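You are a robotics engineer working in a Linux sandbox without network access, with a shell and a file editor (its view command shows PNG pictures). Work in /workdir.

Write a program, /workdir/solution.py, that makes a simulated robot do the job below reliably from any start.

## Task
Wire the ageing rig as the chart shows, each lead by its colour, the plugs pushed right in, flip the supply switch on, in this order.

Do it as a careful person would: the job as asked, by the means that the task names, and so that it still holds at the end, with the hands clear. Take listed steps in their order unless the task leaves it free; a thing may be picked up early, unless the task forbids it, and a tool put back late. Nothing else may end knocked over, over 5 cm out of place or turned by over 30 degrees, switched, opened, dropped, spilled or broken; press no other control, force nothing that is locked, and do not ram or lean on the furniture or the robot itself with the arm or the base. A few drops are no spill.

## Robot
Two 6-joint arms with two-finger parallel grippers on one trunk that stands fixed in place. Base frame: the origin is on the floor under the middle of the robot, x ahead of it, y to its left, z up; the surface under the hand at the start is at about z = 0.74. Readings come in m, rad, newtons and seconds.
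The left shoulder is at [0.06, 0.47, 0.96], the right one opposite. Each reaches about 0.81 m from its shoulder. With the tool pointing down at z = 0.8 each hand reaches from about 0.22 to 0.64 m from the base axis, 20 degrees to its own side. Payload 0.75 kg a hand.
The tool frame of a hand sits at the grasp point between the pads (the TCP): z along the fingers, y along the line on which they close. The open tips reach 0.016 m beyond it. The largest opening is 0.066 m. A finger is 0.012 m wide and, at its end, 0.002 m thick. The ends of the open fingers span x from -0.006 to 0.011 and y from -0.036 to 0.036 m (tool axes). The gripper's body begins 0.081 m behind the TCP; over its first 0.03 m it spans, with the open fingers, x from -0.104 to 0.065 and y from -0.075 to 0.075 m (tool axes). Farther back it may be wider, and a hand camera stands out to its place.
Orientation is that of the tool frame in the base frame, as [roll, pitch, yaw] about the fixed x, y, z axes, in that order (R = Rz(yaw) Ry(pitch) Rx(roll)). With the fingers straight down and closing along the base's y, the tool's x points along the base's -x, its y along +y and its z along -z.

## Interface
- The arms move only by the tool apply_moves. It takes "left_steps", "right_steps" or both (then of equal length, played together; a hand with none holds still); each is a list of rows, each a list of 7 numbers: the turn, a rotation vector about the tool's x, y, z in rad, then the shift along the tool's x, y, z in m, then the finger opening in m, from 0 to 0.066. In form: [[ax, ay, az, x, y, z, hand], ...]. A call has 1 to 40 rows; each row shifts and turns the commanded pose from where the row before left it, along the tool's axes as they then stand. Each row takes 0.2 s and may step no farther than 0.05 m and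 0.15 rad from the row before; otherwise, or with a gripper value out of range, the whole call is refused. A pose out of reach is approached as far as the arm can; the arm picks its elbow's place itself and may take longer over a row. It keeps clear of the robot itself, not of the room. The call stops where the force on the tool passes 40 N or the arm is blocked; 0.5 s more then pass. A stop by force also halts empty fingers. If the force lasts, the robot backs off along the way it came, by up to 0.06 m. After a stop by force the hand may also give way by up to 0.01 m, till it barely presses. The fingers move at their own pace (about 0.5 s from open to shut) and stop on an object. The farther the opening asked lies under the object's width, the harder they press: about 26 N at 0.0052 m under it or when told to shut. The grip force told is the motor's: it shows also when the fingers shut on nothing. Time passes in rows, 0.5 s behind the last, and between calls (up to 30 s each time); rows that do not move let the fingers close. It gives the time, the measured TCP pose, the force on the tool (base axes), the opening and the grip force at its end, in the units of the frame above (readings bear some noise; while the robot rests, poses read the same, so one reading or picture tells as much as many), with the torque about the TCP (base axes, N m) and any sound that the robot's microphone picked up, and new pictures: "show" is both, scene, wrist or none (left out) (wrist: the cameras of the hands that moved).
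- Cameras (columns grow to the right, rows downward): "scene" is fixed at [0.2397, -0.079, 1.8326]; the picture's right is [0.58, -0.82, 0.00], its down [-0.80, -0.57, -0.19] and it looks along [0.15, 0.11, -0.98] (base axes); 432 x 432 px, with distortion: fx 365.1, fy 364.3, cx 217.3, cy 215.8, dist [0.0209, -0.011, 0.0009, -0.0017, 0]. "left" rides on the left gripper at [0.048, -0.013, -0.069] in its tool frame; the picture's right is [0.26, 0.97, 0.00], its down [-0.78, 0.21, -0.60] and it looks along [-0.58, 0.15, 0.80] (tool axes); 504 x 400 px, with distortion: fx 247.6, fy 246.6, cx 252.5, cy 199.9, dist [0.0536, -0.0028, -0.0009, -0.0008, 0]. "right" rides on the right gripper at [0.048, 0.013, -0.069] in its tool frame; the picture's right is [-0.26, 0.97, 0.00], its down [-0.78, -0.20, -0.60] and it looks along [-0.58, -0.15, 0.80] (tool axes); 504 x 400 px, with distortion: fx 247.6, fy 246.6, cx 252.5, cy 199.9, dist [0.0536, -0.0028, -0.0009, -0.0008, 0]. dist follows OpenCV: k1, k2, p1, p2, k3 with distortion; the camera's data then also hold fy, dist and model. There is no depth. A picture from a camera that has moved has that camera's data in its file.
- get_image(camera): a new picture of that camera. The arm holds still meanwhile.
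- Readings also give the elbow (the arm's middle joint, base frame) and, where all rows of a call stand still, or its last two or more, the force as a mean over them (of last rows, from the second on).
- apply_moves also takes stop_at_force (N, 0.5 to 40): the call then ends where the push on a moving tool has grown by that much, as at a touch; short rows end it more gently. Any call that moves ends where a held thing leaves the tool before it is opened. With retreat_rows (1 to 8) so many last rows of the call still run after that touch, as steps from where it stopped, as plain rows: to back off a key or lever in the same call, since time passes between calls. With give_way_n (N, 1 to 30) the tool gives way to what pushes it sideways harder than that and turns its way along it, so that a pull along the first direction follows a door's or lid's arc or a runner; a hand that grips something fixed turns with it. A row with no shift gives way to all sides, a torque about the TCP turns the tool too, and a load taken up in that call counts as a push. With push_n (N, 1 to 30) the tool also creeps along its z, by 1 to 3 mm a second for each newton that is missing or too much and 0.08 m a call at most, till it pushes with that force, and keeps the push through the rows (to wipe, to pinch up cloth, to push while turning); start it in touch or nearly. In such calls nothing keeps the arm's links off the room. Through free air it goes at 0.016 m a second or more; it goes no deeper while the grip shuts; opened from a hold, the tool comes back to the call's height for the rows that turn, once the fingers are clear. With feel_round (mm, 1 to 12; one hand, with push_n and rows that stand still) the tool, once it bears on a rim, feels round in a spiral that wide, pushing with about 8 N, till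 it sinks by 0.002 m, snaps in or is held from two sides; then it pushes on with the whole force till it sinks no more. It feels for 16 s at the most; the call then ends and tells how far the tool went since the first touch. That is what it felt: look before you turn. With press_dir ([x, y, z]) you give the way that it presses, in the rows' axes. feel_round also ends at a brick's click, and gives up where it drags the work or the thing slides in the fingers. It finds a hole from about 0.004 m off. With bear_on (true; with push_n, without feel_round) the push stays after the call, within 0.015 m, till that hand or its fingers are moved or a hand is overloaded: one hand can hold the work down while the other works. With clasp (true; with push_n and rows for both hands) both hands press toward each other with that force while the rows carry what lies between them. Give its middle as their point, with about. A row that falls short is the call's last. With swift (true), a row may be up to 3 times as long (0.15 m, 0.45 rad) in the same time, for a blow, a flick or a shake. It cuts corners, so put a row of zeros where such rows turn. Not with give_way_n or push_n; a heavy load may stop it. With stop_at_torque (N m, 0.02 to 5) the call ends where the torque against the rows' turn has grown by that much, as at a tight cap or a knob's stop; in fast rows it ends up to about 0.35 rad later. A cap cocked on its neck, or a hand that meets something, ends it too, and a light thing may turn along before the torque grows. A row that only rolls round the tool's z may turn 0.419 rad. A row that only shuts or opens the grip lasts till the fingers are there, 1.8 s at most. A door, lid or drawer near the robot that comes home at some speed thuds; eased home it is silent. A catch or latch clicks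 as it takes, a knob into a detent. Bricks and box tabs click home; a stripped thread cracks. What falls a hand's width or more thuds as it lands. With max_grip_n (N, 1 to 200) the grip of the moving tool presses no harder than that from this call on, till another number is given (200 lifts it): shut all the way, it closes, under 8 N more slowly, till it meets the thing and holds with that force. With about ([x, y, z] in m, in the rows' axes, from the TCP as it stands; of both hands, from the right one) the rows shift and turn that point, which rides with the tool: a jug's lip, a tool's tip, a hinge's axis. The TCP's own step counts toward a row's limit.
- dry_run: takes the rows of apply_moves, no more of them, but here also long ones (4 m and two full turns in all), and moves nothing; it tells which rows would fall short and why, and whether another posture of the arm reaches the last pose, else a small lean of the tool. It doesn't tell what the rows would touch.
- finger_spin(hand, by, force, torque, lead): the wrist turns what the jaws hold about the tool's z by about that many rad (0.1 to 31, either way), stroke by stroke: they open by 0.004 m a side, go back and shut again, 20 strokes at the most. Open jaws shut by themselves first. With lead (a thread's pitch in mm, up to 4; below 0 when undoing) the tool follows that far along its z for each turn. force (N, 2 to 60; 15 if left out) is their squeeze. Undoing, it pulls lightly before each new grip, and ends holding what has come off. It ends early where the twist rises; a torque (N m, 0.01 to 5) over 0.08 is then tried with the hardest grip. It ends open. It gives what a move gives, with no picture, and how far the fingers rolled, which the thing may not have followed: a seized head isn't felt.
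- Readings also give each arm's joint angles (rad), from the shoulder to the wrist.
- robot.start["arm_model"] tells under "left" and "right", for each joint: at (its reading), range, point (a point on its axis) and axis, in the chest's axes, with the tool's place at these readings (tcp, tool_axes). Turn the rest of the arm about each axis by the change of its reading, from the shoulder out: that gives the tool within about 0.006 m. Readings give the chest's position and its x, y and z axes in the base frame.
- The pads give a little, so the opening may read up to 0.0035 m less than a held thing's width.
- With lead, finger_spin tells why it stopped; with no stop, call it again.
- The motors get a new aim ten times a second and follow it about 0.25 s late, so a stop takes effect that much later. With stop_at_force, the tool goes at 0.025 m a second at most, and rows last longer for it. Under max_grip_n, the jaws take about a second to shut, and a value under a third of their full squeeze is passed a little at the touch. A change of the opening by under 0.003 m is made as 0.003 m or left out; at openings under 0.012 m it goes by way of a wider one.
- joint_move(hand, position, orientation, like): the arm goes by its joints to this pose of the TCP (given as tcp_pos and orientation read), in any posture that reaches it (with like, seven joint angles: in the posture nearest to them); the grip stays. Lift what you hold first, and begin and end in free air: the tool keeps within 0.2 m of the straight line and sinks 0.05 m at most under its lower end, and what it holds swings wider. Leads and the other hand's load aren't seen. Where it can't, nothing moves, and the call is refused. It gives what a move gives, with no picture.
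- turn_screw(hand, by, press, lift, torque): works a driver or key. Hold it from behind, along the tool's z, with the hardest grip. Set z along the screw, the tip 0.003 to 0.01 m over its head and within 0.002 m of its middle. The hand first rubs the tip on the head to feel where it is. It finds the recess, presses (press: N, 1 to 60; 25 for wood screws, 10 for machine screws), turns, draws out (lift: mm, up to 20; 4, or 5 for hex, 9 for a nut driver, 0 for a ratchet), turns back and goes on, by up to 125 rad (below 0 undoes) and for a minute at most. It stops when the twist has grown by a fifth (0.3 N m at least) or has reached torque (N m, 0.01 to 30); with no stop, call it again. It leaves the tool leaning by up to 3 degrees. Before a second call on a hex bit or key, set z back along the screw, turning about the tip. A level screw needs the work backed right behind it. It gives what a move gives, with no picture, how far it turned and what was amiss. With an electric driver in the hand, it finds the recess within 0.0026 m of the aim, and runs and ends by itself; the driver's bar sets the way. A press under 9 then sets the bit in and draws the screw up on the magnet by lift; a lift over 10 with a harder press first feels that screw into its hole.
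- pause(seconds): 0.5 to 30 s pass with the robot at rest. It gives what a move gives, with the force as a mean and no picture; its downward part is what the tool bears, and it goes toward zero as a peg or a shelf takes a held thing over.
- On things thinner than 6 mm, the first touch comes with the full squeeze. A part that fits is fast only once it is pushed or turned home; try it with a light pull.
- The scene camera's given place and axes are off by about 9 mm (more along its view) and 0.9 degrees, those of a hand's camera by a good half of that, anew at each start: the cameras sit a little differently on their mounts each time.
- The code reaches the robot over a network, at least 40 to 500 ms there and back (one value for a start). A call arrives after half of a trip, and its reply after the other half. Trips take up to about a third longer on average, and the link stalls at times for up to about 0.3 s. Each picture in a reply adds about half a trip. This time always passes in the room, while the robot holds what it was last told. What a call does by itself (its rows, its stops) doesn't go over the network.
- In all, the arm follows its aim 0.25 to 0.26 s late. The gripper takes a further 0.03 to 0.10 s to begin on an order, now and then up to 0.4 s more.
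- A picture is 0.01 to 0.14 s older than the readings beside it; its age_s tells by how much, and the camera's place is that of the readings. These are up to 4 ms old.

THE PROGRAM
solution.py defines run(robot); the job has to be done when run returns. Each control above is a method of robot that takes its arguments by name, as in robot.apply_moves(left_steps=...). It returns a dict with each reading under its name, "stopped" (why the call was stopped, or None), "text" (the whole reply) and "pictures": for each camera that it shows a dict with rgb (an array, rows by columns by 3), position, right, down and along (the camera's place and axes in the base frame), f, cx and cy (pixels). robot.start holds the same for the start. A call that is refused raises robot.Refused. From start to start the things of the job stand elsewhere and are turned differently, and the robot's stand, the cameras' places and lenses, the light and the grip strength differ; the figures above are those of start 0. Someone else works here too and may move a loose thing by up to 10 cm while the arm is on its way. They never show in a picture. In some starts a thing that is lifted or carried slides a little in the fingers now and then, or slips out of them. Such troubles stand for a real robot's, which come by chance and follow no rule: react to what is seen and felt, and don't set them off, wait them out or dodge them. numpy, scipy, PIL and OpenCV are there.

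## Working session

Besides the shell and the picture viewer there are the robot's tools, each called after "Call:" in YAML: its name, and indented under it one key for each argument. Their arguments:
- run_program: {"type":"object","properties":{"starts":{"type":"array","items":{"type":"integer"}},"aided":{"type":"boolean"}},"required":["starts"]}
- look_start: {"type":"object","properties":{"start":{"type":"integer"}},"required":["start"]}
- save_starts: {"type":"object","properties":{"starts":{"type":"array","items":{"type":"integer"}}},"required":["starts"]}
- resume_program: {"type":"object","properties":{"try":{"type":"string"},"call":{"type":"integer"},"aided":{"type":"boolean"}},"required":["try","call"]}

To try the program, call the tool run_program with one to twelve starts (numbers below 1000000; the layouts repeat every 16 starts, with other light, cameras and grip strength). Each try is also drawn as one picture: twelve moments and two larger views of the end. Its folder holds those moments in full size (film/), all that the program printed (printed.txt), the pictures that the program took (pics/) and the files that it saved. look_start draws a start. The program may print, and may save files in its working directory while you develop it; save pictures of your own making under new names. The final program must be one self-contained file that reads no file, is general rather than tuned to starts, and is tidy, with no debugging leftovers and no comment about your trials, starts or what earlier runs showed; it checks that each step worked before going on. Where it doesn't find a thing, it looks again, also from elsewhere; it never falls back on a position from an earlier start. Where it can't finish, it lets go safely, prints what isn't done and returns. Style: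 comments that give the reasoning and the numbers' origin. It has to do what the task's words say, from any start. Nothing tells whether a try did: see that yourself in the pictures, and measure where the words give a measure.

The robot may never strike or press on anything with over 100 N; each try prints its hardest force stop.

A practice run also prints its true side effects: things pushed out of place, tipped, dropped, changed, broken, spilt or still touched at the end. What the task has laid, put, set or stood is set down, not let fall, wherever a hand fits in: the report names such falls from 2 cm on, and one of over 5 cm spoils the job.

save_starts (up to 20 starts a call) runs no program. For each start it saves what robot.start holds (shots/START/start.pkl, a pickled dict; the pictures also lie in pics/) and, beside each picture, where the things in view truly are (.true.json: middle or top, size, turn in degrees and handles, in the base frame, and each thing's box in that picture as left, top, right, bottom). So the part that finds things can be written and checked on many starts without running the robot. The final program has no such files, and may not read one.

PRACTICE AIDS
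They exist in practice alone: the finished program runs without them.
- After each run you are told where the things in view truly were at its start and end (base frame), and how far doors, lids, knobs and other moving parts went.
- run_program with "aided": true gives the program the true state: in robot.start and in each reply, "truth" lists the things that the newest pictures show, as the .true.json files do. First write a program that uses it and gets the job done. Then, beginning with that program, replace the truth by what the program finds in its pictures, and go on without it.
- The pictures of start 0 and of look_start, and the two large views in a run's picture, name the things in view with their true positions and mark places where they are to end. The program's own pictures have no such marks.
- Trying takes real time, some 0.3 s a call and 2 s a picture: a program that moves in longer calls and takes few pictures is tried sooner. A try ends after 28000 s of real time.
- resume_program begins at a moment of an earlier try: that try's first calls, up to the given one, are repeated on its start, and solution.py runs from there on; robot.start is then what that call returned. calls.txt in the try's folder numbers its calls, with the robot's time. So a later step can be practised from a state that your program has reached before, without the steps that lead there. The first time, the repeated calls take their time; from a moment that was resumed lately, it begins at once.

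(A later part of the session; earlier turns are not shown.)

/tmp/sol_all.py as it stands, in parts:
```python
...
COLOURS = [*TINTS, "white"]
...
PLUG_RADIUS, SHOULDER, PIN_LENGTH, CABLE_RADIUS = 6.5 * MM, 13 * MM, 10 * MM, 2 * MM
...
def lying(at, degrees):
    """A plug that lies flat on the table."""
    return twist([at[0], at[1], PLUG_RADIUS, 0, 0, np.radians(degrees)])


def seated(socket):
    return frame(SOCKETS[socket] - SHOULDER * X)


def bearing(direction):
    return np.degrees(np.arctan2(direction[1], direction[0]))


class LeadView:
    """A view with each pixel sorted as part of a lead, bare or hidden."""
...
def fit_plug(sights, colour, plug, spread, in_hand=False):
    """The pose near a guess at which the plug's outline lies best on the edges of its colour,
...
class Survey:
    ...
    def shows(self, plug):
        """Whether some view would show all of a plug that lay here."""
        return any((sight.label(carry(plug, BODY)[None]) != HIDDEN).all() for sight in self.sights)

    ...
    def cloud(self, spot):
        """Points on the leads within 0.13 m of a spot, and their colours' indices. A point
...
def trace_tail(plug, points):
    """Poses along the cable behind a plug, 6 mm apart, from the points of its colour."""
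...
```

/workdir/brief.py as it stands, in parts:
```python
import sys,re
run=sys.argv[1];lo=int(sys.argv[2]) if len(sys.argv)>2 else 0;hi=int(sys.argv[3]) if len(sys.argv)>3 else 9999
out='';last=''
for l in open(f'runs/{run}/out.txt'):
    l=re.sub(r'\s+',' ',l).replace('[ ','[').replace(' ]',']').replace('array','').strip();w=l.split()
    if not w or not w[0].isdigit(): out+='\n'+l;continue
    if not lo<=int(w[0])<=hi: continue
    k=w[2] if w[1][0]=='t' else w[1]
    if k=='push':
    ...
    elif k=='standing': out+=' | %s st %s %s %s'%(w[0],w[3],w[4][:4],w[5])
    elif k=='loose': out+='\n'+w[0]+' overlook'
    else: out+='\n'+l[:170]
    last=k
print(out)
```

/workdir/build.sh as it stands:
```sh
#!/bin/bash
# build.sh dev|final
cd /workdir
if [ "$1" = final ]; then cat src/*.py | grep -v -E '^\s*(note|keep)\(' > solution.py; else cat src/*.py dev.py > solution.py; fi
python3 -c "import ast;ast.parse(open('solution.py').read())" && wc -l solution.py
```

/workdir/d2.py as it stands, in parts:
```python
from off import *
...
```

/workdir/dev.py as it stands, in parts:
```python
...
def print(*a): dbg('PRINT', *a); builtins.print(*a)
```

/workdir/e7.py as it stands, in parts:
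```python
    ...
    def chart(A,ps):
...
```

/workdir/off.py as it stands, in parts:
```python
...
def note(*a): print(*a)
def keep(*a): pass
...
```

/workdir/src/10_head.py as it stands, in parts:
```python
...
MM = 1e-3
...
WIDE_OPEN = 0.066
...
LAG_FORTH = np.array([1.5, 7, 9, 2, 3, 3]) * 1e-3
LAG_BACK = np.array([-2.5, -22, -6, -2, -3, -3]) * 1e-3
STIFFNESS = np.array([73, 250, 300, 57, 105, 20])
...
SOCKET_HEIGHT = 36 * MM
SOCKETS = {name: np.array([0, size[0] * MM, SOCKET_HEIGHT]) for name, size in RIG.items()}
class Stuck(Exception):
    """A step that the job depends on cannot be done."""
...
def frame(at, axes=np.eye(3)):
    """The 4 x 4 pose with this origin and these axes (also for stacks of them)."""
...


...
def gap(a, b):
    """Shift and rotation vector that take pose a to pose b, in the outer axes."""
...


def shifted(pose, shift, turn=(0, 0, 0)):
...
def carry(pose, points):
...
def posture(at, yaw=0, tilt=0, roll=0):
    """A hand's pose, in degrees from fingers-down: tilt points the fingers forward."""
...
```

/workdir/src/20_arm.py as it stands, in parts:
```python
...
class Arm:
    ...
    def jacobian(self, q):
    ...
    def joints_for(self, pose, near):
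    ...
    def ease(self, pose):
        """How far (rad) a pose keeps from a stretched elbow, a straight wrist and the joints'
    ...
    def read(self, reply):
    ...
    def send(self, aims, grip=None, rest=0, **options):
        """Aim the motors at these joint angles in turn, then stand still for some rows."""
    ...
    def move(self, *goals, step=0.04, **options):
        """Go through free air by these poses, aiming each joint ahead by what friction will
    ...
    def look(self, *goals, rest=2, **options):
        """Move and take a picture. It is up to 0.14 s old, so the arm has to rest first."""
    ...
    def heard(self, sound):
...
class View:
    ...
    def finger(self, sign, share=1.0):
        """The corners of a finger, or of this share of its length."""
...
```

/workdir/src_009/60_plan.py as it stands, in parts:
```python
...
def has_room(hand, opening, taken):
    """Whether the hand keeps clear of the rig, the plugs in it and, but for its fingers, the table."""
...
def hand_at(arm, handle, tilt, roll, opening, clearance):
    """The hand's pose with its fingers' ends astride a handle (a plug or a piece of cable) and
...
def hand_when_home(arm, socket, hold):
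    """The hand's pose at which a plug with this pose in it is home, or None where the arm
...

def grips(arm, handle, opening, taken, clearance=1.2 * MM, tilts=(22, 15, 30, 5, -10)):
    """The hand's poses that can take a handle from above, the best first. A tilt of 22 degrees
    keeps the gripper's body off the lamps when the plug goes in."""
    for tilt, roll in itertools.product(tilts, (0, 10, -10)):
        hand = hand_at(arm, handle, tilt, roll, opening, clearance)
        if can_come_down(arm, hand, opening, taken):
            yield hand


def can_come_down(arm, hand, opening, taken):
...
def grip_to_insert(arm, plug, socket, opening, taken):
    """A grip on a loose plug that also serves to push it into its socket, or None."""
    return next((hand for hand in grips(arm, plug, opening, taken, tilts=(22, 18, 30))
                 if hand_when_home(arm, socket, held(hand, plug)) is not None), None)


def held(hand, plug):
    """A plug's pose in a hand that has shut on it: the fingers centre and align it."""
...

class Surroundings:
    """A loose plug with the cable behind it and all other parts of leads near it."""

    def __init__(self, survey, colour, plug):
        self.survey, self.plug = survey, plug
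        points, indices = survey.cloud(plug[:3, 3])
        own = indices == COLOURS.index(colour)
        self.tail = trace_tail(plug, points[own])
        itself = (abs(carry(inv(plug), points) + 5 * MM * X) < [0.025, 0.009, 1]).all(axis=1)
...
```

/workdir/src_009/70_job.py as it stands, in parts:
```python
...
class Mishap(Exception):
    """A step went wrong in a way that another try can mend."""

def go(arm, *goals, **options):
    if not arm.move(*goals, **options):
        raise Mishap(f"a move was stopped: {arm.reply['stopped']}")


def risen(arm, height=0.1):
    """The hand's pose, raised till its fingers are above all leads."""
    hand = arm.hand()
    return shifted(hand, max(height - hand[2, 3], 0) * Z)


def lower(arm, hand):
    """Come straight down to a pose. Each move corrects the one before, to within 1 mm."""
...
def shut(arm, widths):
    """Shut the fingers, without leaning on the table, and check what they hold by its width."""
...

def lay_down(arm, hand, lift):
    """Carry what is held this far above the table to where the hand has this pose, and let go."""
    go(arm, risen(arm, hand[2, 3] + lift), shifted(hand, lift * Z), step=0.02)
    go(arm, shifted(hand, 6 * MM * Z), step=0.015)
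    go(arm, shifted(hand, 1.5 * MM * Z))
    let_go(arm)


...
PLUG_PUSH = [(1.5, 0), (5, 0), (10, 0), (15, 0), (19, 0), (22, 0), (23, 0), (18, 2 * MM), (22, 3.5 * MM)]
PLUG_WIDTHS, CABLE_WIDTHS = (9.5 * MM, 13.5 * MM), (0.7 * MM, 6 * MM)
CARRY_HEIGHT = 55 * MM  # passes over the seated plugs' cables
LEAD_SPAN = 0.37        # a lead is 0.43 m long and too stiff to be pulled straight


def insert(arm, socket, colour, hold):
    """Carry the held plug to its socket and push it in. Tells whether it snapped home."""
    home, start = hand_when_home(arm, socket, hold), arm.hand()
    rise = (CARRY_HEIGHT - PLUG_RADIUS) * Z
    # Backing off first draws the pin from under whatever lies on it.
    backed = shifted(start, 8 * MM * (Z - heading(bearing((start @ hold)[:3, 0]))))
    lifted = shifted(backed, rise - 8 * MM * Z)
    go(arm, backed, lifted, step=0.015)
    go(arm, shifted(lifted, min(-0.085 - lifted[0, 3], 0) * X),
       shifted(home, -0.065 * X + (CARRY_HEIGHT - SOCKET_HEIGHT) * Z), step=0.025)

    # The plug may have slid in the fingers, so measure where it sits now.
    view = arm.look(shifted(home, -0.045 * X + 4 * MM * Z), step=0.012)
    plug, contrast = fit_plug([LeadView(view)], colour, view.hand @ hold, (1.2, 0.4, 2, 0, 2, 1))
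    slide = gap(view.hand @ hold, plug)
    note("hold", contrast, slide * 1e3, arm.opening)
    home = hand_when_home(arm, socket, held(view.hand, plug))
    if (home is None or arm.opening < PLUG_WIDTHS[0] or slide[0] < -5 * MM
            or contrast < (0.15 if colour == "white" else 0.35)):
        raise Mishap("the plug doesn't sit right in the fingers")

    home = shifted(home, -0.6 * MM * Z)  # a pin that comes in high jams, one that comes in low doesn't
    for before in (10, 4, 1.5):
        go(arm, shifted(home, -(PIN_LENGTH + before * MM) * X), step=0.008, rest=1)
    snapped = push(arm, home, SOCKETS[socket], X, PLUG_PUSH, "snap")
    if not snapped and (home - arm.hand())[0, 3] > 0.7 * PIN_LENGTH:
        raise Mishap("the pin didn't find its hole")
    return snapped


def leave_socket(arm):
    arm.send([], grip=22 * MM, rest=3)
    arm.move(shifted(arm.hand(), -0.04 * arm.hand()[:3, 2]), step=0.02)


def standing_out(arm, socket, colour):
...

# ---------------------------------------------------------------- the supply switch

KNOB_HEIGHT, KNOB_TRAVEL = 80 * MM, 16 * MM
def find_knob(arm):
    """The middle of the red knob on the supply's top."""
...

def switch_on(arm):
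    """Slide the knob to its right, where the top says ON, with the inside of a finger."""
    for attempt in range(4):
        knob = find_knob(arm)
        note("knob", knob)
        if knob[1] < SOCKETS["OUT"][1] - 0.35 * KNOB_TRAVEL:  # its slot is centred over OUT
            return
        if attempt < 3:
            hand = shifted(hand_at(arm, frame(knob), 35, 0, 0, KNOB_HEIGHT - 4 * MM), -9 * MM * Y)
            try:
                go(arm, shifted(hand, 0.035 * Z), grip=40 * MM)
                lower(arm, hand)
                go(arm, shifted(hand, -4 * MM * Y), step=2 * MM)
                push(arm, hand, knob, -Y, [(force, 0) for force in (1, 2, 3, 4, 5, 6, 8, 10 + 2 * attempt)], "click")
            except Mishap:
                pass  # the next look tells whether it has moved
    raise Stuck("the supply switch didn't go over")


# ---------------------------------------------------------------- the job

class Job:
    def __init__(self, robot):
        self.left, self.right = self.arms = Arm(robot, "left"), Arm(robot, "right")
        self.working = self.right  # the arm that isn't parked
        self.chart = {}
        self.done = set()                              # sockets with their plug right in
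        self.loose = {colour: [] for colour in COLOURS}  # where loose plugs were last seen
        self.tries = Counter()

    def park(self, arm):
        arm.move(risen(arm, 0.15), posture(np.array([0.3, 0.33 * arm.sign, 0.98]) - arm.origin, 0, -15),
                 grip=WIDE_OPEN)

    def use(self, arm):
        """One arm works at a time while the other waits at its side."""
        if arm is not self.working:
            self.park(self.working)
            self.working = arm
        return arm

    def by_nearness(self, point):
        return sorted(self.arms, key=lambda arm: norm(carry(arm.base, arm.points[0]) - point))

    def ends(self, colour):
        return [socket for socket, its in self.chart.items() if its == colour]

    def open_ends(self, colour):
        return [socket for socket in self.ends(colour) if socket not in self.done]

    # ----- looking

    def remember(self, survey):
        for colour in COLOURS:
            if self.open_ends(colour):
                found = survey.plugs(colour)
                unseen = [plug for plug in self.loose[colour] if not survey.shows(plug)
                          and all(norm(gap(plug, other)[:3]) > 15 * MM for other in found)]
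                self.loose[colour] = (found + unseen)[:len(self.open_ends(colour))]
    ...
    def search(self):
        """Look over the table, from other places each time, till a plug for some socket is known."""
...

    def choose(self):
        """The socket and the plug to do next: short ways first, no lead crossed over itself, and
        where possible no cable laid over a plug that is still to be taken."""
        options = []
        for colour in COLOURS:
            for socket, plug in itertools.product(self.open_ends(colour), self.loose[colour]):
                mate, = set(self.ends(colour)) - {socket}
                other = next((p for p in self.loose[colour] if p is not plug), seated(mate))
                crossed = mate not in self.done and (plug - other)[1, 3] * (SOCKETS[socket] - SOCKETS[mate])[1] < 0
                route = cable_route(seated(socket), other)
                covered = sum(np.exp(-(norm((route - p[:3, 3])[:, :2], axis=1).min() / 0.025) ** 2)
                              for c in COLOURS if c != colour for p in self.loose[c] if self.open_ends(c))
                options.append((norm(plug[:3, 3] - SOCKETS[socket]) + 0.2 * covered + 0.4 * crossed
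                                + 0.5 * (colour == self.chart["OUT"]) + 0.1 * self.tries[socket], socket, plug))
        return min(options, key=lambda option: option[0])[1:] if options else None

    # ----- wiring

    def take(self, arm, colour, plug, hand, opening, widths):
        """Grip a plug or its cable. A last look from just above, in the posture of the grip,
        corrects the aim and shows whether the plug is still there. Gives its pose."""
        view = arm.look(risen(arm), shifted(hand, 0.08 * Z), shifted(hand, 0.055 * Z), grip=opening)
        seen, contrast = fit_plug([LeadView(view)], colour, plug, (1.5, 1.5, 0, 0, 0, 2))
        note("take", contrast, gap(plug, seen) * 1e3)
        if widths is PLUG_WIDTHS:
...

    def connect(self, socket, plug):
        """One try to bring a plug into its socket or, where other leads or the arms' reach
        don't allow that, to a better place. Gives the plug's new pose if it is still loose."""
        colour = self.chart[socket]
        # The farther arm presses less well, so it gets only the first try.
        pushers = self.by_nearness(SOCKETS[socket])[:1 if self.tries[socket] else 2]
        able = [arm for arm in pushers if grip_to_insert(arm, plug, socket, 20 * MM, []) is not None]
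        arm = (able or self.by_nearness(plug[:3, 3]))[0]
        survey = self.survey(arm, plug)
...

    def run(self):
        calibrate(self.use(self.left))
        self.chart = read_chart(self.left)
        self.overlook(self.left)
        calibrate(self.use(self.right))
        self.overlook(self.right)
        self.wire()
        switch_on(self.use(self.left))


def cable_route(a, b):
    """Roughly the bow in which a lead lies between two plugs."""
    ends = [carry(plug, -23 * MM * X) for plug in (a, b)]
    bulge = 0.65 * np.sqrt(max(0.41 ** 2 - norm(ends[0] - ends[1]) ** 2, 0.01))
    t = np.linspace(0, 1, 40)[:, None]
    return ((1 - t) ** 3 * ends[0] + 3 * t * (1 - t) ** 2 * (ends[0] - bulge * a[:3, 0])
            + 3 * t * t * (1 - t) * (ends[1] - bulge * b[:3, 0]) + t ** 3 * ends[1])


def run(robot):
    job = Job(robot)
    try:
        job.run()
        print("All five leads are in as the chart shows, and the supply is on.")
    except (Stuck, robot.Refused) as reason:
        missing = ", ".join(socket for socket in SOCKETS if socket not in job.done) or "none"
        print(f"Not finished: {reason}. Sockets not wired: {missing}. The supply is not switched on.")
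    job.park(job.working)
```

```bash
cd /workdir && cat > ed.py <<'E'
def sub(f,*pairs):
    s=open('/workdir/src/'+f).read()
    for a,b in zip(pairs[::2],pairs[1::2]):
        assert s.count(a)==1,(f,a,s.count(a))
        s=s.replace(a,b)
    open('/workdir/src/'+f,'w').write(s)
def span(f,a,b,new):
    """replace from the start of a up to (not including) b"""
    s=open('/workdir/src/'+f).read();assert s.count(a)==1,(a,s.count(a))
    i=s.index(a);j=s.index(b,i+1) if b else len(s)
    open('/workdir/src/'+f,'w').write(s[:i]+new+s[j:])
E
python3 - <<'E'
from ed import *
sub('60_plan.py','''def grips(arm, handle, opening, taken, clearance=1.2 * MM, tilts=(22, 15, 30, 5, -10)):''',
'''def grips(arm, handle, opening, taken, clearance=1.2 * MM, tilts=(22, 18, 30), rolls=(0, 10, -10)):''',
"itertools.product(tilts, (0, 10, -10)):","itertools.product(tilts, rolls):",
"grips(arm, plug, opening, taken, tilts=(22, 18, 30))","grips(arm, plug, opening, taken)")
span('60_plan.py','class Surroundings:',None,'''LEAD_LENGTH = 0.41  # between the plugs' sleeves
LEAD_SPAN = 0.37    # it is too stiff to be pulled straighter than this


class Surroundings:
    """A loose plug with the cable behind it and all other parts of leads near it."""

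    def __init__(self, survey, colour, plug):
        self.survey, self.plug = survey, plug
        points, indices = survey.cloud(plug[:3, 3])
        own = (indices == COLOURS.index(colour)) & (points[:, 2] < 18 * MM)  # what is higher hangs over it
        self.tail = trace_tail(plug, points[own])
        itself = (abs(carry(inv(plug), points) + 5 * MM * X) < [0.025, 0.01, 1]).all(axis=1)
        for piece in self.tail:
            itself |= (abs(carry(inv(piece), points)) < [0.008, 0.006, 1]).all(axis=1)
        self.others = points[~(own & itself)]

    def room_beside(self, handle, half_length, above=-1.0):
        """How far to either side of a handle no other lead lies or hangs."""
        points = abs(carry(inv(handle), self.others[self.others[:, 2] > above]))
        return np.sort(np.r_[points[points[:, 0] < half_length, 1], [0.05] * 3])[2]  # two may be stray

    def opening_for(self, handle):
        """The widest useful opening at which the fingers' ends (12 by 2 mm) come down freely. A
        lead that came between them would be carried along and pulled out of its socket."""
        return min(2 * (self.room_beside(handle, 9 * MM) - 2.5 * MM), 24 * MM)

    def way_out(self):
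        """How far the plug has to be drawn back before it is lifted, to leave behind what lies on its nose."""
        return (22 if self.room_beside(self.plug @ frame(17 * MM * X), 9 * MM) < 8 * MM else 6) * MM

    def places(self, handle, socket, anchor, least):
        """Poses to lay the plug down in, the best first: near but at least this far away, free
        of other leads, facing the rig and within the lead's length of its other end."""
        options = []
        for x, y, degrees in itertools.product(np.arange(-0.22, -0.06, 0.015), np.arange(-0.5, 0.2, 0.015),
                                               range(-75, 76, 15)):
            place = lying((x, y), degrees)
            if anchor is not None and norm(carry(place, -SHOULDER * X) - anchor) > LEAD_SPAN:
                continue
            way = gap(handle, place @ inv(self.plug) @ handle)
            length = norm(way[:2])
            # The cable swings about a point some 0.13 m behind the plug. Any other turn springs back.
            swing = np.arctan(carry(inv(self.plug), place[:3, 3])[1] / 0.13)
            cost = (length + 3 * max(least - length, 0) + 0.08 * abs(way[5] - swing)
                    + 0.0002 * abs(degrees) + 0.1 * abs(y - SOCKETS[socket][1]))
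            if length < 0.12 and self.survey.shows(place):
                path = lying(handle[:3, 3] + way[:3] / 2, bearing(way))
                cost -= 8 * min(self.room_beside(place, 28 * MM), 26 * MM)
                cost += 8 * max(8 * MM - self.room_beside(path, length / 2, above=12 * MM), 0)
            else:
                cost -= 8 * 14 * MM  # unseen ground counts as fairly free
            options.append((cost, place))
        return [place for _, place in sorted(options, key=lambda option: option[0])]


# ---------------------------------------------------------------- the order of the plugs

def cable_route(a, b):
    """Roughly the bow in which a lead lies between two plugs, as a cubic curve."""
    ends = [carry(plug, -23 * MM * X) for plug in (a, b)]
    bulge = 0.6 * np.sqrt(max(LEAD_LENGTH ** 2 - norm(ends[0] - ends[1]) ** 2, 0.01))
    t = np.linspace(0, 1, 60)[:, None]
    return ((1 - t) ** 3 * ends[0] + 3 * t * (1 - t) ** 2 * (ends[0] - bulge * a[:3, 0])
            + 3 * t * t * (1 - t) * (ends[1] - bulge * b[:3, 0]) + t ** 3 * ends[1])


def best_order(plugs, mates, done, failures):
    """The order in which to bring these loose plugs to their sockets so that as few as possible
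    lie under a cable when their turn comes. Short ways and untroubled sockets come early."""

    def pose(socket, is_in):
        if is_in:
            return seated(socket)
        # A plug that has not been seen lies beside its mate, most likely.
        return plugs[socket] if socket in plugs else shifted(
            plugs.get(mates[socket], seated(mates[socket])), 0.075 * np.sign(SOCKETS[socket] - SOCKETS[mates[socket]]))

    @functools.cache
    def cover(socket, end, end_is_in, mate_is_in):
        route = cable_route(pose(end, end_is_in), pose(mates[end], mate_is_in))[:30]  # this end's half
        doubt = 0.025 if end_is_in or mate_is_in else 0.015
        return np.exp(-(norm((route - plugs[socket][:3, 3])[:, :2], axis=1).min() / doubt) ** 2)

    @functools.cache
    def strain(socket):
        """What speaks against a lead's first end going here. A lead that is laid across itself
        curls up, and one that is spread wide drags its other plug about."""
        span = SOCKETS[socket] - pose(mates[socket], False)[:3, 3]
        spread = span[1] * np.sign(SOCKETS[socket] - SOCKETS[mates[socket]])[1]
        return 3 * (spread < 0.015) + 5 * max(norm(span) - 0.28, 0)

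    @functools.cache
    def rest(taken):
        options = []
        for socket in sorted(plugs.keys() - taken):
            cost, order = rest(taken | {socket})
            cost += sum(cover(socket, end, end in taken, mates[end] in taken) for end in mates if end != socket)
            cost += 0 if mates[socket] in taken else strain(socket)
            # The supply's lead comes first, or a neighbour that is linked with it drags it far off.
            cost += len(order) * (0.05 * norm(plugs[socket][:3, 3] - SOCKETS[socket])
                                  + 1.5 * (failures[socket] // 2) - 2 * (socket in ("OUT", "IN")))
            options.append((cost, [socket] + order))
        return min(options, default=(0, []))

    return rest(frozenset(done))[1]


''')

span('70_job.py','def go(arm','def risen','''def go(arm, *goals, **options):
    if not arm.move(*goals, **options):
        raise Mishap(f"a move fell short ({arm.reply['stopped'] or 'out of reach'})")


''')
span('70_job.py','def lay_down','# ---------------------------------------------------------------- the supply','''PLUG_WIDTHS, CABLE_WIDTHS = (9.5 * MM, 13.5 * MM), (0.7 * MM, 6 * MM)
CARRY_HEIGHT = 54 * MM  # passes over the seated plugs' cables, yet a slip is a fall of under 5 cm


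def lift_out(arm, plug, back):
    """Draw the plug that was just taken back along the table, and lift it to be carried."""
    backed = shifted(arm.hand(), -back * plug[:3, 0])
    go(arm, shifted(backed, 5 * MM * Z), shifted(backed, (CARRY_HEIGHT - PLUG_RADIUS) * Z), step=0.012)


def lay_down(arm, hand):
    """Carry what is held on a level to above this pose of the hand, set it down and let go."""
    go(arm, shifted(hand, (arm.hand() - hand)[2, 3] * Z), step=0.02)
    go(arm, shifted(hand, 6 * MM * Z), step=0.015)
    go(arm, shifted(hand, 1.5 * MM * Z))
    let_go(arm)


def let_go(arm):
    """Open only as far as needed, so as not to catch a neighbour, and rise clear. Fingers that
    are held back by a lead come down again and turn to unwind it."""
    arm.send([arm.q], grip=max(arm.opening + 8 * MM, 14 * MM), rest=2)
    low = arm.hand()
    for turn in (0, 0.7, -0.7, 1.4, -1.4):
        hand = shifted(low, 3 * MM * Z, turn * Z)
        if turn == 0 or has_room(hand, arm.grip, []):
            if arm.move(hand, shifted(hand, max(0.1 - hand[2, 3], 0) * Z), step=0.02):
                return


def push(arm, goal, point, direction, forces):
    """Press along the straight line through the hand's pose goal, at a point, and tell whether
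    something snapped. Each step is a force (N) and a radius by which the aim circles. The joints
    are springs, so each is aimed ahead by its share of the load; plain moves would press askew."""
    free = np.where(np.linalg.solve(arm.jacobian(arm.q), np.r_[direction, 0, 0, 0]) > 0, LAG_FORTH, LAG_BACK)
    trim = 0.0  # makes up for the hand's rising under the load

    def aim(force, aside=0.0):
        hand = arm.hand()
        depth = (hand - goal)[:3, 3] @ direction + MM
        q = arm.joints_for(shifted(goal, depth * direction + trim * Z + aside), arm.q)
        if q is None:
            raise Mishap("the push leads out of reach")
        ahead, across = (arm.jacobian(q).T @ np.r_[way, np.cross(point - hand[:3, 3], way)]
                         for way in (direction, np.cross(Z, direction)))
        torques = force * ahead
        # Beyond 8 N m the first joint trails so far that the robot takes the arm for blocked.
        # The rest of the force is then applied along the arm.
        torques -= across * (torques[0] - np.clip(torques[0], -8, 8)) / across[0]
        return q + free + torques / STIFFNESS

    snapped = False
    for force, radius in forces:
        target = aim(force)
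        circle = [aim(force, radius * (0.6 * np.sin(angle) * Y - np.cos(angle) * Z))
                  for angle in np.radians(range(0, 361, 45)) if radius]
        done = arm.send([(arm.q + arm.lag + target) / 2, *circle, target], rest=1)
        snapped = arm.heard("snap")
        note("push", force, radius, gap(goal, arm.hand()) * 1e3, arm.force)
        if snapped or not done:
            break
        if force > 3:
            trim = np.clip(trim - 0.5 * (arm.hand() - goal)[2, 3], -3 * MM, 3 * MM)
    arm.send([arm.q + arm.lag / 2, arm.q], rest=1)
    return snapped or arm.heard("snap")


# Plugs snap home at 15 to 20 N. The first steps are gentle, to let the pin centre itself.
PLUG_PUSH = [(force, 0) for force in (3, 6, 10, 15, 19, 22)]
WRIGGLE = [(18, 2 * MM), (21, 3.5 * MM)]


def insert(arm, socket, colour, hold, failures):
    """Carry the held plug to its socket and push it in."""
    home, hand = hand_when_home(arm, socket, hold), arm.hand()
    if home is None:
        raise Mishap("this grip doesn't reach the socket")
    go(arm, shifted(hand, min(-0.085 - hand[0, 3], 0) * X),
       shifted(home, -0.065 * X + (CARRY_HEIGHT - SOCKET_HEIGHT) * Z), step=0.025)

    # The plug may have slid or tipped in the fingers, so measure how it sits now.
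    view = arm.look(shifted(home, -0.045 * X + 4 * MM * Z), step=0.012)
    if arm.opening < PLUG_WIDTHS[0]:
        raise Mishap("the plug has slipped out of the fingers")
    plug, contrast = fit_plug([LeadView(view)], colour, view.hand @ hold, (1.5, 0.4, 2, 0, 8, 1), in_hand=True)
    slide = gap(view.hand @ hold, plug)
    note("hold", contrast, slide * 1e3, arm.opening)
    home = hand_when_home(arm, socket, held(view.hand, plug))
    if home is None or slide[0] < -5 * MM or contrast < 0.3:
        raise Mishap("the plug doesn't sit right in the fingers")

    # A pin that comes in high jams sooner than one that comes in low. A new try aims a little differently.
    home = shifted(home, (-0.3, 1, -1.3)[failures % 3] * MM * Z)
    for before in (9, 4, 0.5, -3):  # the hole's mouth is about 3 mm deep
        go(arm, shifted(home, -(PIN_LENGTH + before * MM) * X), step=0.008, rest=1)
        note("enter", before, gap(home, arm.hand())[:3] * 1e3)
    if not push(arm, home, SOCKETS[socket], X, PLUG_PUSH + WRIGGLE):
        # A plug that is let go barely in falls out. If it sticks again, a new grip may get it home.
        if failures == 0 or (home - arm.hand())[0, 3] > PIN_LENGTH / 2:
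            raise Mishap("the plug didn't snap in")


def leave_socket(arm):
    arm.send([], grip=22 * MM, rest=3)
    arm.move(shifted(arm.hand(), -0.04 * arm.hand()[:3, 2]), step=0.02)


def standing_out(arm, socket, colour, aside):
    """How far a plug of this colour stands out of the socket beyond its seat; None if there is none."""
    above = max((posture(SOCKETS[socket] + [-0.035, aside, 0.06], 0, 15, -arm.sign * roll) for roll in (0, 10, 20, 30)),
                key=lambda hand: min(arm.ease(hand), 0.1))
    sight = LeadView(arm.look(risen(arm, 0.085), above, grip=WIDE_OPEN))
    fits = [fit_plug([sight], colour, shifted(seated(socket), -out * X), (2, 1, 0, 0, 0, 2)) for out in (0, 6 * MM)]
    plug, contrast = max(fits, key=lambda fit: fit[1])
    # From here a plug that is home seems this much deeper than it is, to within 0.8 mm.
    out = (seated(socket) - plug)[0, 3] + (0.65 if colour == "white" else 1.75) * MM
    note("standing", socket, contrast, out * 1e3)
    return out if contrast > 0.25 else None  # an empty socket gives under 0.2


def press_home(arm, socket, out):
    """Take a plug that sticks part of the way in its socket, and push it the rest."""
    plug = lying((0, 0), 0)
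    home = hand_when_home(arm, socket, held(hand_at(arm, plug, 22, 0, 0, MM), plug))
    if home is None:
        raise Mishap("the socket is out of reach")
    hand = shifted(home, -out * X)
    go(arm, risen(arm), shifted(hand, 0.04 * Z), grip=22 * MM)
    lower(arm, hand)
    shut(arm, PLUG_WIDTHS)
    push(arm, home, SOCKETS[socket], X, PLUG_PUSH[1:] + WRIGGLE[:1])
    leave_socket(arm)


''')
span('70_job.py','def switch_on','# ---------------------------------------------------------------- the job','''def switch_on(arm):
    """Slide the knob to its right, where the top says ON, with the inside of a finger."""
    for attempt in range(4):
        knob = find_knob(arm)
        note("knob", knob)
        # Its slot is centred over OUT. The picture is good to about 1 mm.
        if knob[1] < SOCKETS["OUT"][1] - KNOB_TRAVEL / 2 + (0.5 + attempt) * MM:
            return
        if attempt < 3:
            hand = shifted(hand_at(arm, frame(knob), 35, 0, 0, KNOB_HEIGHT - 4 * MM), -9 * MM * Y)
            try:
                go(arm, shifted(hand, 0.035 * Z), grip=40 * MM)
                lower(arm, hand)
                go(arm, shifted(hand, -4 * MM * Y), step=2 * MM)
                # It clicks at 4 N, a little short of its end.
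                push(arm, hand, knob, -Y, [(force, 0) for force in (1, 2, 3, 4, 5, 7, 9 + 2 * attempt)])
                arm.move(shifted(arm.hand(), 6 * MM * Y))
            except Mishap as mishap:
                print(f"supply switch: {mishap}")
    raise Stuck("the supply switch didn't go over")


''')
span('70_job.py','    def park','    def by_nearness','''    def park(self, arm):
        side = posture(np.array([0.3, 0.33 * arm.sign, 0.98]) - arm.origin, 0, -15)
        return any(arm.move(risen(arm, 0.15), side, grip=WIDE_OPEN) for _ in range(2))

    def use(self, arm):
        """One arm works at a time while the other waits at its side."""
        if arm is not self.working:
            if not self.park(self.working):
                raise Stuck(f"the {self.working.side} arm doesn't get out of the way")
            self.working = arm
        return arm

''')
span('70_job.py','    def ends(self','    # ----- looking','''    def mate(self, socket):
        return next(other for other, colour in self.chart.items() if colour == self.chart[socket] and other != socket)

    def open_ends(self, colour):
        return [socket for socket, its in self.chart.items() if its == colour and socket not in self.done]

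''')
span('70_job.py','    def choose(self','    # ----- wiring','''    def pairs(self):
        """The loose plug for each open socket, as far as known: a lead's left plug goes left."""
        plugs = {}
        for colour, loose in self.loose.items():
            plugs.update(min((list(zip(sockets, loose)) for sockets in itertools.permutations(self.open_ends(colour))),
                             key=lambda pairs: sum((SOCKETS[socket][1] - plug[1, 3]) ** 2 for socket, plug in pairs)))
        return plugs

    def choose(self):
        """The socket to do next, and its plug."""
        if not self.pairs():
            self.search()
        plugs = self.pairs()
        order = best_order(plugs, {socket: self.mate(socket) for socket in self.chart}, self.done, self.failures)
        note("order", *order)
        return order[0], plugs[order[0]]

''')
span('70_job.py','    def connect(self','    def run(self)','''    def connect(self, socket, plug, moves):
        """One try to bring a plug into its socket or, where other leads or the arms' reach
        don't allow that, to a better place. Gives the plug's new pose if it is still loose."""
        colour, failures = self.chart[socket], self.failures[socket]
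        # The farther arm presses less well, so it doesn't get every try.
        pushers = self.by_nearness(SOCKETS[socket])[:2 - failures % 2]
        able = [arm for arm in pushers if grip_to_insert(arm, plug, socket, 20 * MM, []) is not None]
        near = [arm for arm in self.by_nearness(plug[:3, 3]) if arm.ease(posture(plug[:3, 3] - 0.03 * X, 0, 20)) > 0]
        arm = able[0] if able else near[failures % len(near)] if near else self.by_nearness(plug[:3, 3])[0]
        survey = self.survey(arm, plug)
        found = min(survey.plugs(colour), key=lambda other: norm(gap(plug, other)[:3]), default=None)
        if found is None:
            self.loose[colour] = [other for other in self.loose[colour] if other is not plug]
            raise Mishap("the plug is no longer where it was")
        if norm(gap(plug, found)[:3]) > 35 * MM:
            return self.pairs().get(socket)
        plug, contrast = fit_plug(survey.sights, colour, found, (2, 2, 0, 0, 0, 8))
        around = Surroundings(survey, colour, plug)
        opening = around.opening_for(plug)
        note("connect", socket, arm.side, plug[:3, 3], bearing(plug[:3, 0]), contrast, opening, len(around.tail))
        keep("around", around)
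        hand = grip_to_insert(arm, plug, socket, opening, self.done) if arm in pushers and opening > 17 * MM else None
        if hand is None:
            return self.move_aside(arm, around, socket, pushers, moves)

        plug = self.take(arm, colour, plug, hand, opening, PLUG_WIDTHS)
        start = arm.hand()
        try:
            lift_out(arm, plug, around.way_out())
            insert(arm, socket, colour, held(start, shifted(plug, 0.5 * MM * Z)), failures)
        except Mishap:
            if arm.opening > CABLE_WIDTHS[0]:
                backed = shifted(arm.hand(), min(-0.07 - arm.hand()[0, 3], 0) * X)
                arm.move(backed, shifted(backed, (CARRY_HEIGHT - PLUG_RADIUS + start[2, 3] - backed[2, 3]) * Z), step=0.012)
                lay_down(arm, shifted(start, 2 * MM * Z - around.way_out() * plug[:3, 0]))
            raise
        leave_socket(arm)
        self.loose[colour] = [other for other in self.loose[colour] if norm(gap(plug, other)[:3]) > 10 * MM]
        self.settle(socket, arm)
        return None

    def move_aside(self, arm, around, socket, pushers, moves):
        """Take a plug, or else its cable, where the fingers find room, and lay it down where an
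        arm can take it for its socket. Gives its new pose."""
        colour, plug = self.chart[socket], around.plug
        anchor = carry(seated(self.mate(socket)), -SHOULDER * X) if self.mate(socket) in self.done else None
        # Each handle with its width, the least opening that gets round it, and the fingers' height.
        handles = [(plug, PLUG_WIDTHS, 17 * MM, 1.2 * MM)] + [(piece, CABLE_WIDTHS, 13 * MM, 0) for piece in around.tail[1:]]
        for handle, widths, least, clearance in sorted(handles, key=lambda h: max(h[2] - around.opening_for(h[0]), 0)):
            opening = max(around.opening_for(handle), least)
            # A gap that is too tight is risked only after other tries have failed.
            if opening - around.opening_for(handle) > (2 + 6 * self.failures[socket]) * MM:
                break
            hands = [hand for turn in (0, np.pi) for hand in grips(
                arm, shifted(handle, 0, turn * Z), opening, self.done, clearance, (22, 8, -10, -25), (0, 15, -15))]
            for place in around.places(handle, socket, anchor, (15 + 10 * moves) * MM)[:400] if hands else []:
                # The pusher has to reach the plug even if it comes to rest 12 mm farther off.
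                if any(grip_to_insert(pusher, shifted(place, -pusher.sign * 12 * MM * Y), socket, 24 * MM, self.done)
                       is not None for pusher in pushers):
                    for hand in hands:
                        there = place @ inv(plug) @ hand
                        if can_come_down(arm, there, opening, self.done):
                            note("aside", widths, opening, gap(plug, handle), place[:3, 3], bearing(place[:3, 0]))
                            self.take(arm, colour, plug, hand, opening, widths)
                            if handle is plug:
                                lift_out(arm, plug, around.way_out())
                            else:  # a plug that is drawn by its cable stays low, to come out from under others
                                go(arm, shifted(hand, 10 * MM * Z))
                            lay_down(arm, there)
                            return place
        raise Mishap("no free grip on the plug or its cable is within reach")

    def settle(self, socket, arm=None):
        """Look at a socket, push a plug that stands out of it right in, and note the outcome."""
        near = self.by_nearness(SOCKETS[socket])[0]
        self.done.discard(socket)
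        tolerance = 1.1 * MM  # a plug that has left its catch stands out by 2.5 mm or more
        for aside in MM * np.array([0, 12, -12, 0]):
            out = standing_out(self.use(arm or near), socket, self.chart[socket], aside)
            if out is not None and out < tolerance:
                self.done.add(socket)
                return
            if out is not None:
                arm, tolerance, self.in_doubt = self.use(near), 1.6 * MM, True
                press_home(arm, socket, out)
        raise Mishap(f"the plug isn't in socket {socket}")

    def attempt(self, socket, step, *arguments):
        try:
            return step(socket, *arguments)
        except Mishap as mishap:
            print(f"{self.chart[socket]} lead to {socket}: {mishap}")
            self.failures[socket] += 1
            if self.working.grip == 0:
                let_go(self.working)
            return None

    def inspect(self):
        """Look at every plug that was put in: work on one lead can tug another's plug loose
        without a sound. If any had to be pressed, look again."""
        for _ in range(2):
            self.in_doubt = self.left.popped = self.right.popped = False
            for socket in sorted(self.done, key=lambda name: -self.working.sign * SOCKETS[name][1]):
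                self.attempt(socket, self.settle)
            if not self.in_doubt:
                return

    def wire(self):
        while len(self.done) < len(self.chart):
            if self.failures.total() >= 25:
                raise Stuck("too many tries have failed")
            socket, plug = self.choose()
            for moves in range(5):
                plug = self.attempt(socket, self.connect, plug, moves)
                if plug is None:
                    break
            else:
                self.failures[socket] += 1
            if self.left.popped or self.right.popped or len(self.done) == len(self.chart):
                self.inspect()

''')
span('70_job.py','def cable_route','def run(robot)','')
sub('70_job.py',"        self.tries = Counter()\n","        self.failures = Counter()\n        self.in_doubt = False\n")
E
sed -i "s/    elif k=='loose'/    elif k=='order': out+=('\\\\n'+' '.join(w[2:]) if len(w)>10 else '')\n    elif k=='enter': out+=' e%s,%s'%(w[5],w[6]) if w[3]=='-3' else ''\n    elif k=='loose'/" brief.py
cat > d14.py <<'E'
from off import *
import re,json
M=dict(zip('OUT IN 1 B 2 A 3 D 4 C'.split(),'IN OUT B 1 A 2 D 3 C 4'.split()))
EN=dict(white=('OUT','IN'),red='1B',yellow='2A',blue='3D',green='4C')
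for s in (1,2,4,5,7,8,12,14):
    l=[l for l in open(f'runs/009_start{s}/out.txt') if ' loose ' in l][1]
    d=eval(l[l.index('{'):],{'array':np.array})
    plugs={so:lying(p,a) for c,ps in d.items() for so,(p,a) in zip(EN[c],sorted(ps,key=lambda p:-p[0][1]))}
    t=time.time();o=best_order(plugs,M,set(),Counter());print(s,len(plugs),*o,round(time.time()-t,2))
E
python3 d14.py; python3 --version
```

```text
1 10 IN OUT 3 4 B D C A 1 2 0.05
2 10 IN OUT C 3 A 1 4 2 D B 0.06
4 10 IN OUT B D 4 C A 3 2 1 0.05
5 10 IN OUT B 3 A 2 1 4 C D 0.05
7 10 OUT IN A 1 3 4 B C 2 D 0.06
8 10 IN OUT 3 B A 2 1 4 C D 0.06
12 10 IN OUT 3 B A 2 1 D 4 C 0.05
14 10 OUT IN B 4 C A D 2 3 1 0.06
Python 3.13.15
```

```bash
cd /workdir && ./build.sh dev
```

```text
1442 solution.py
```

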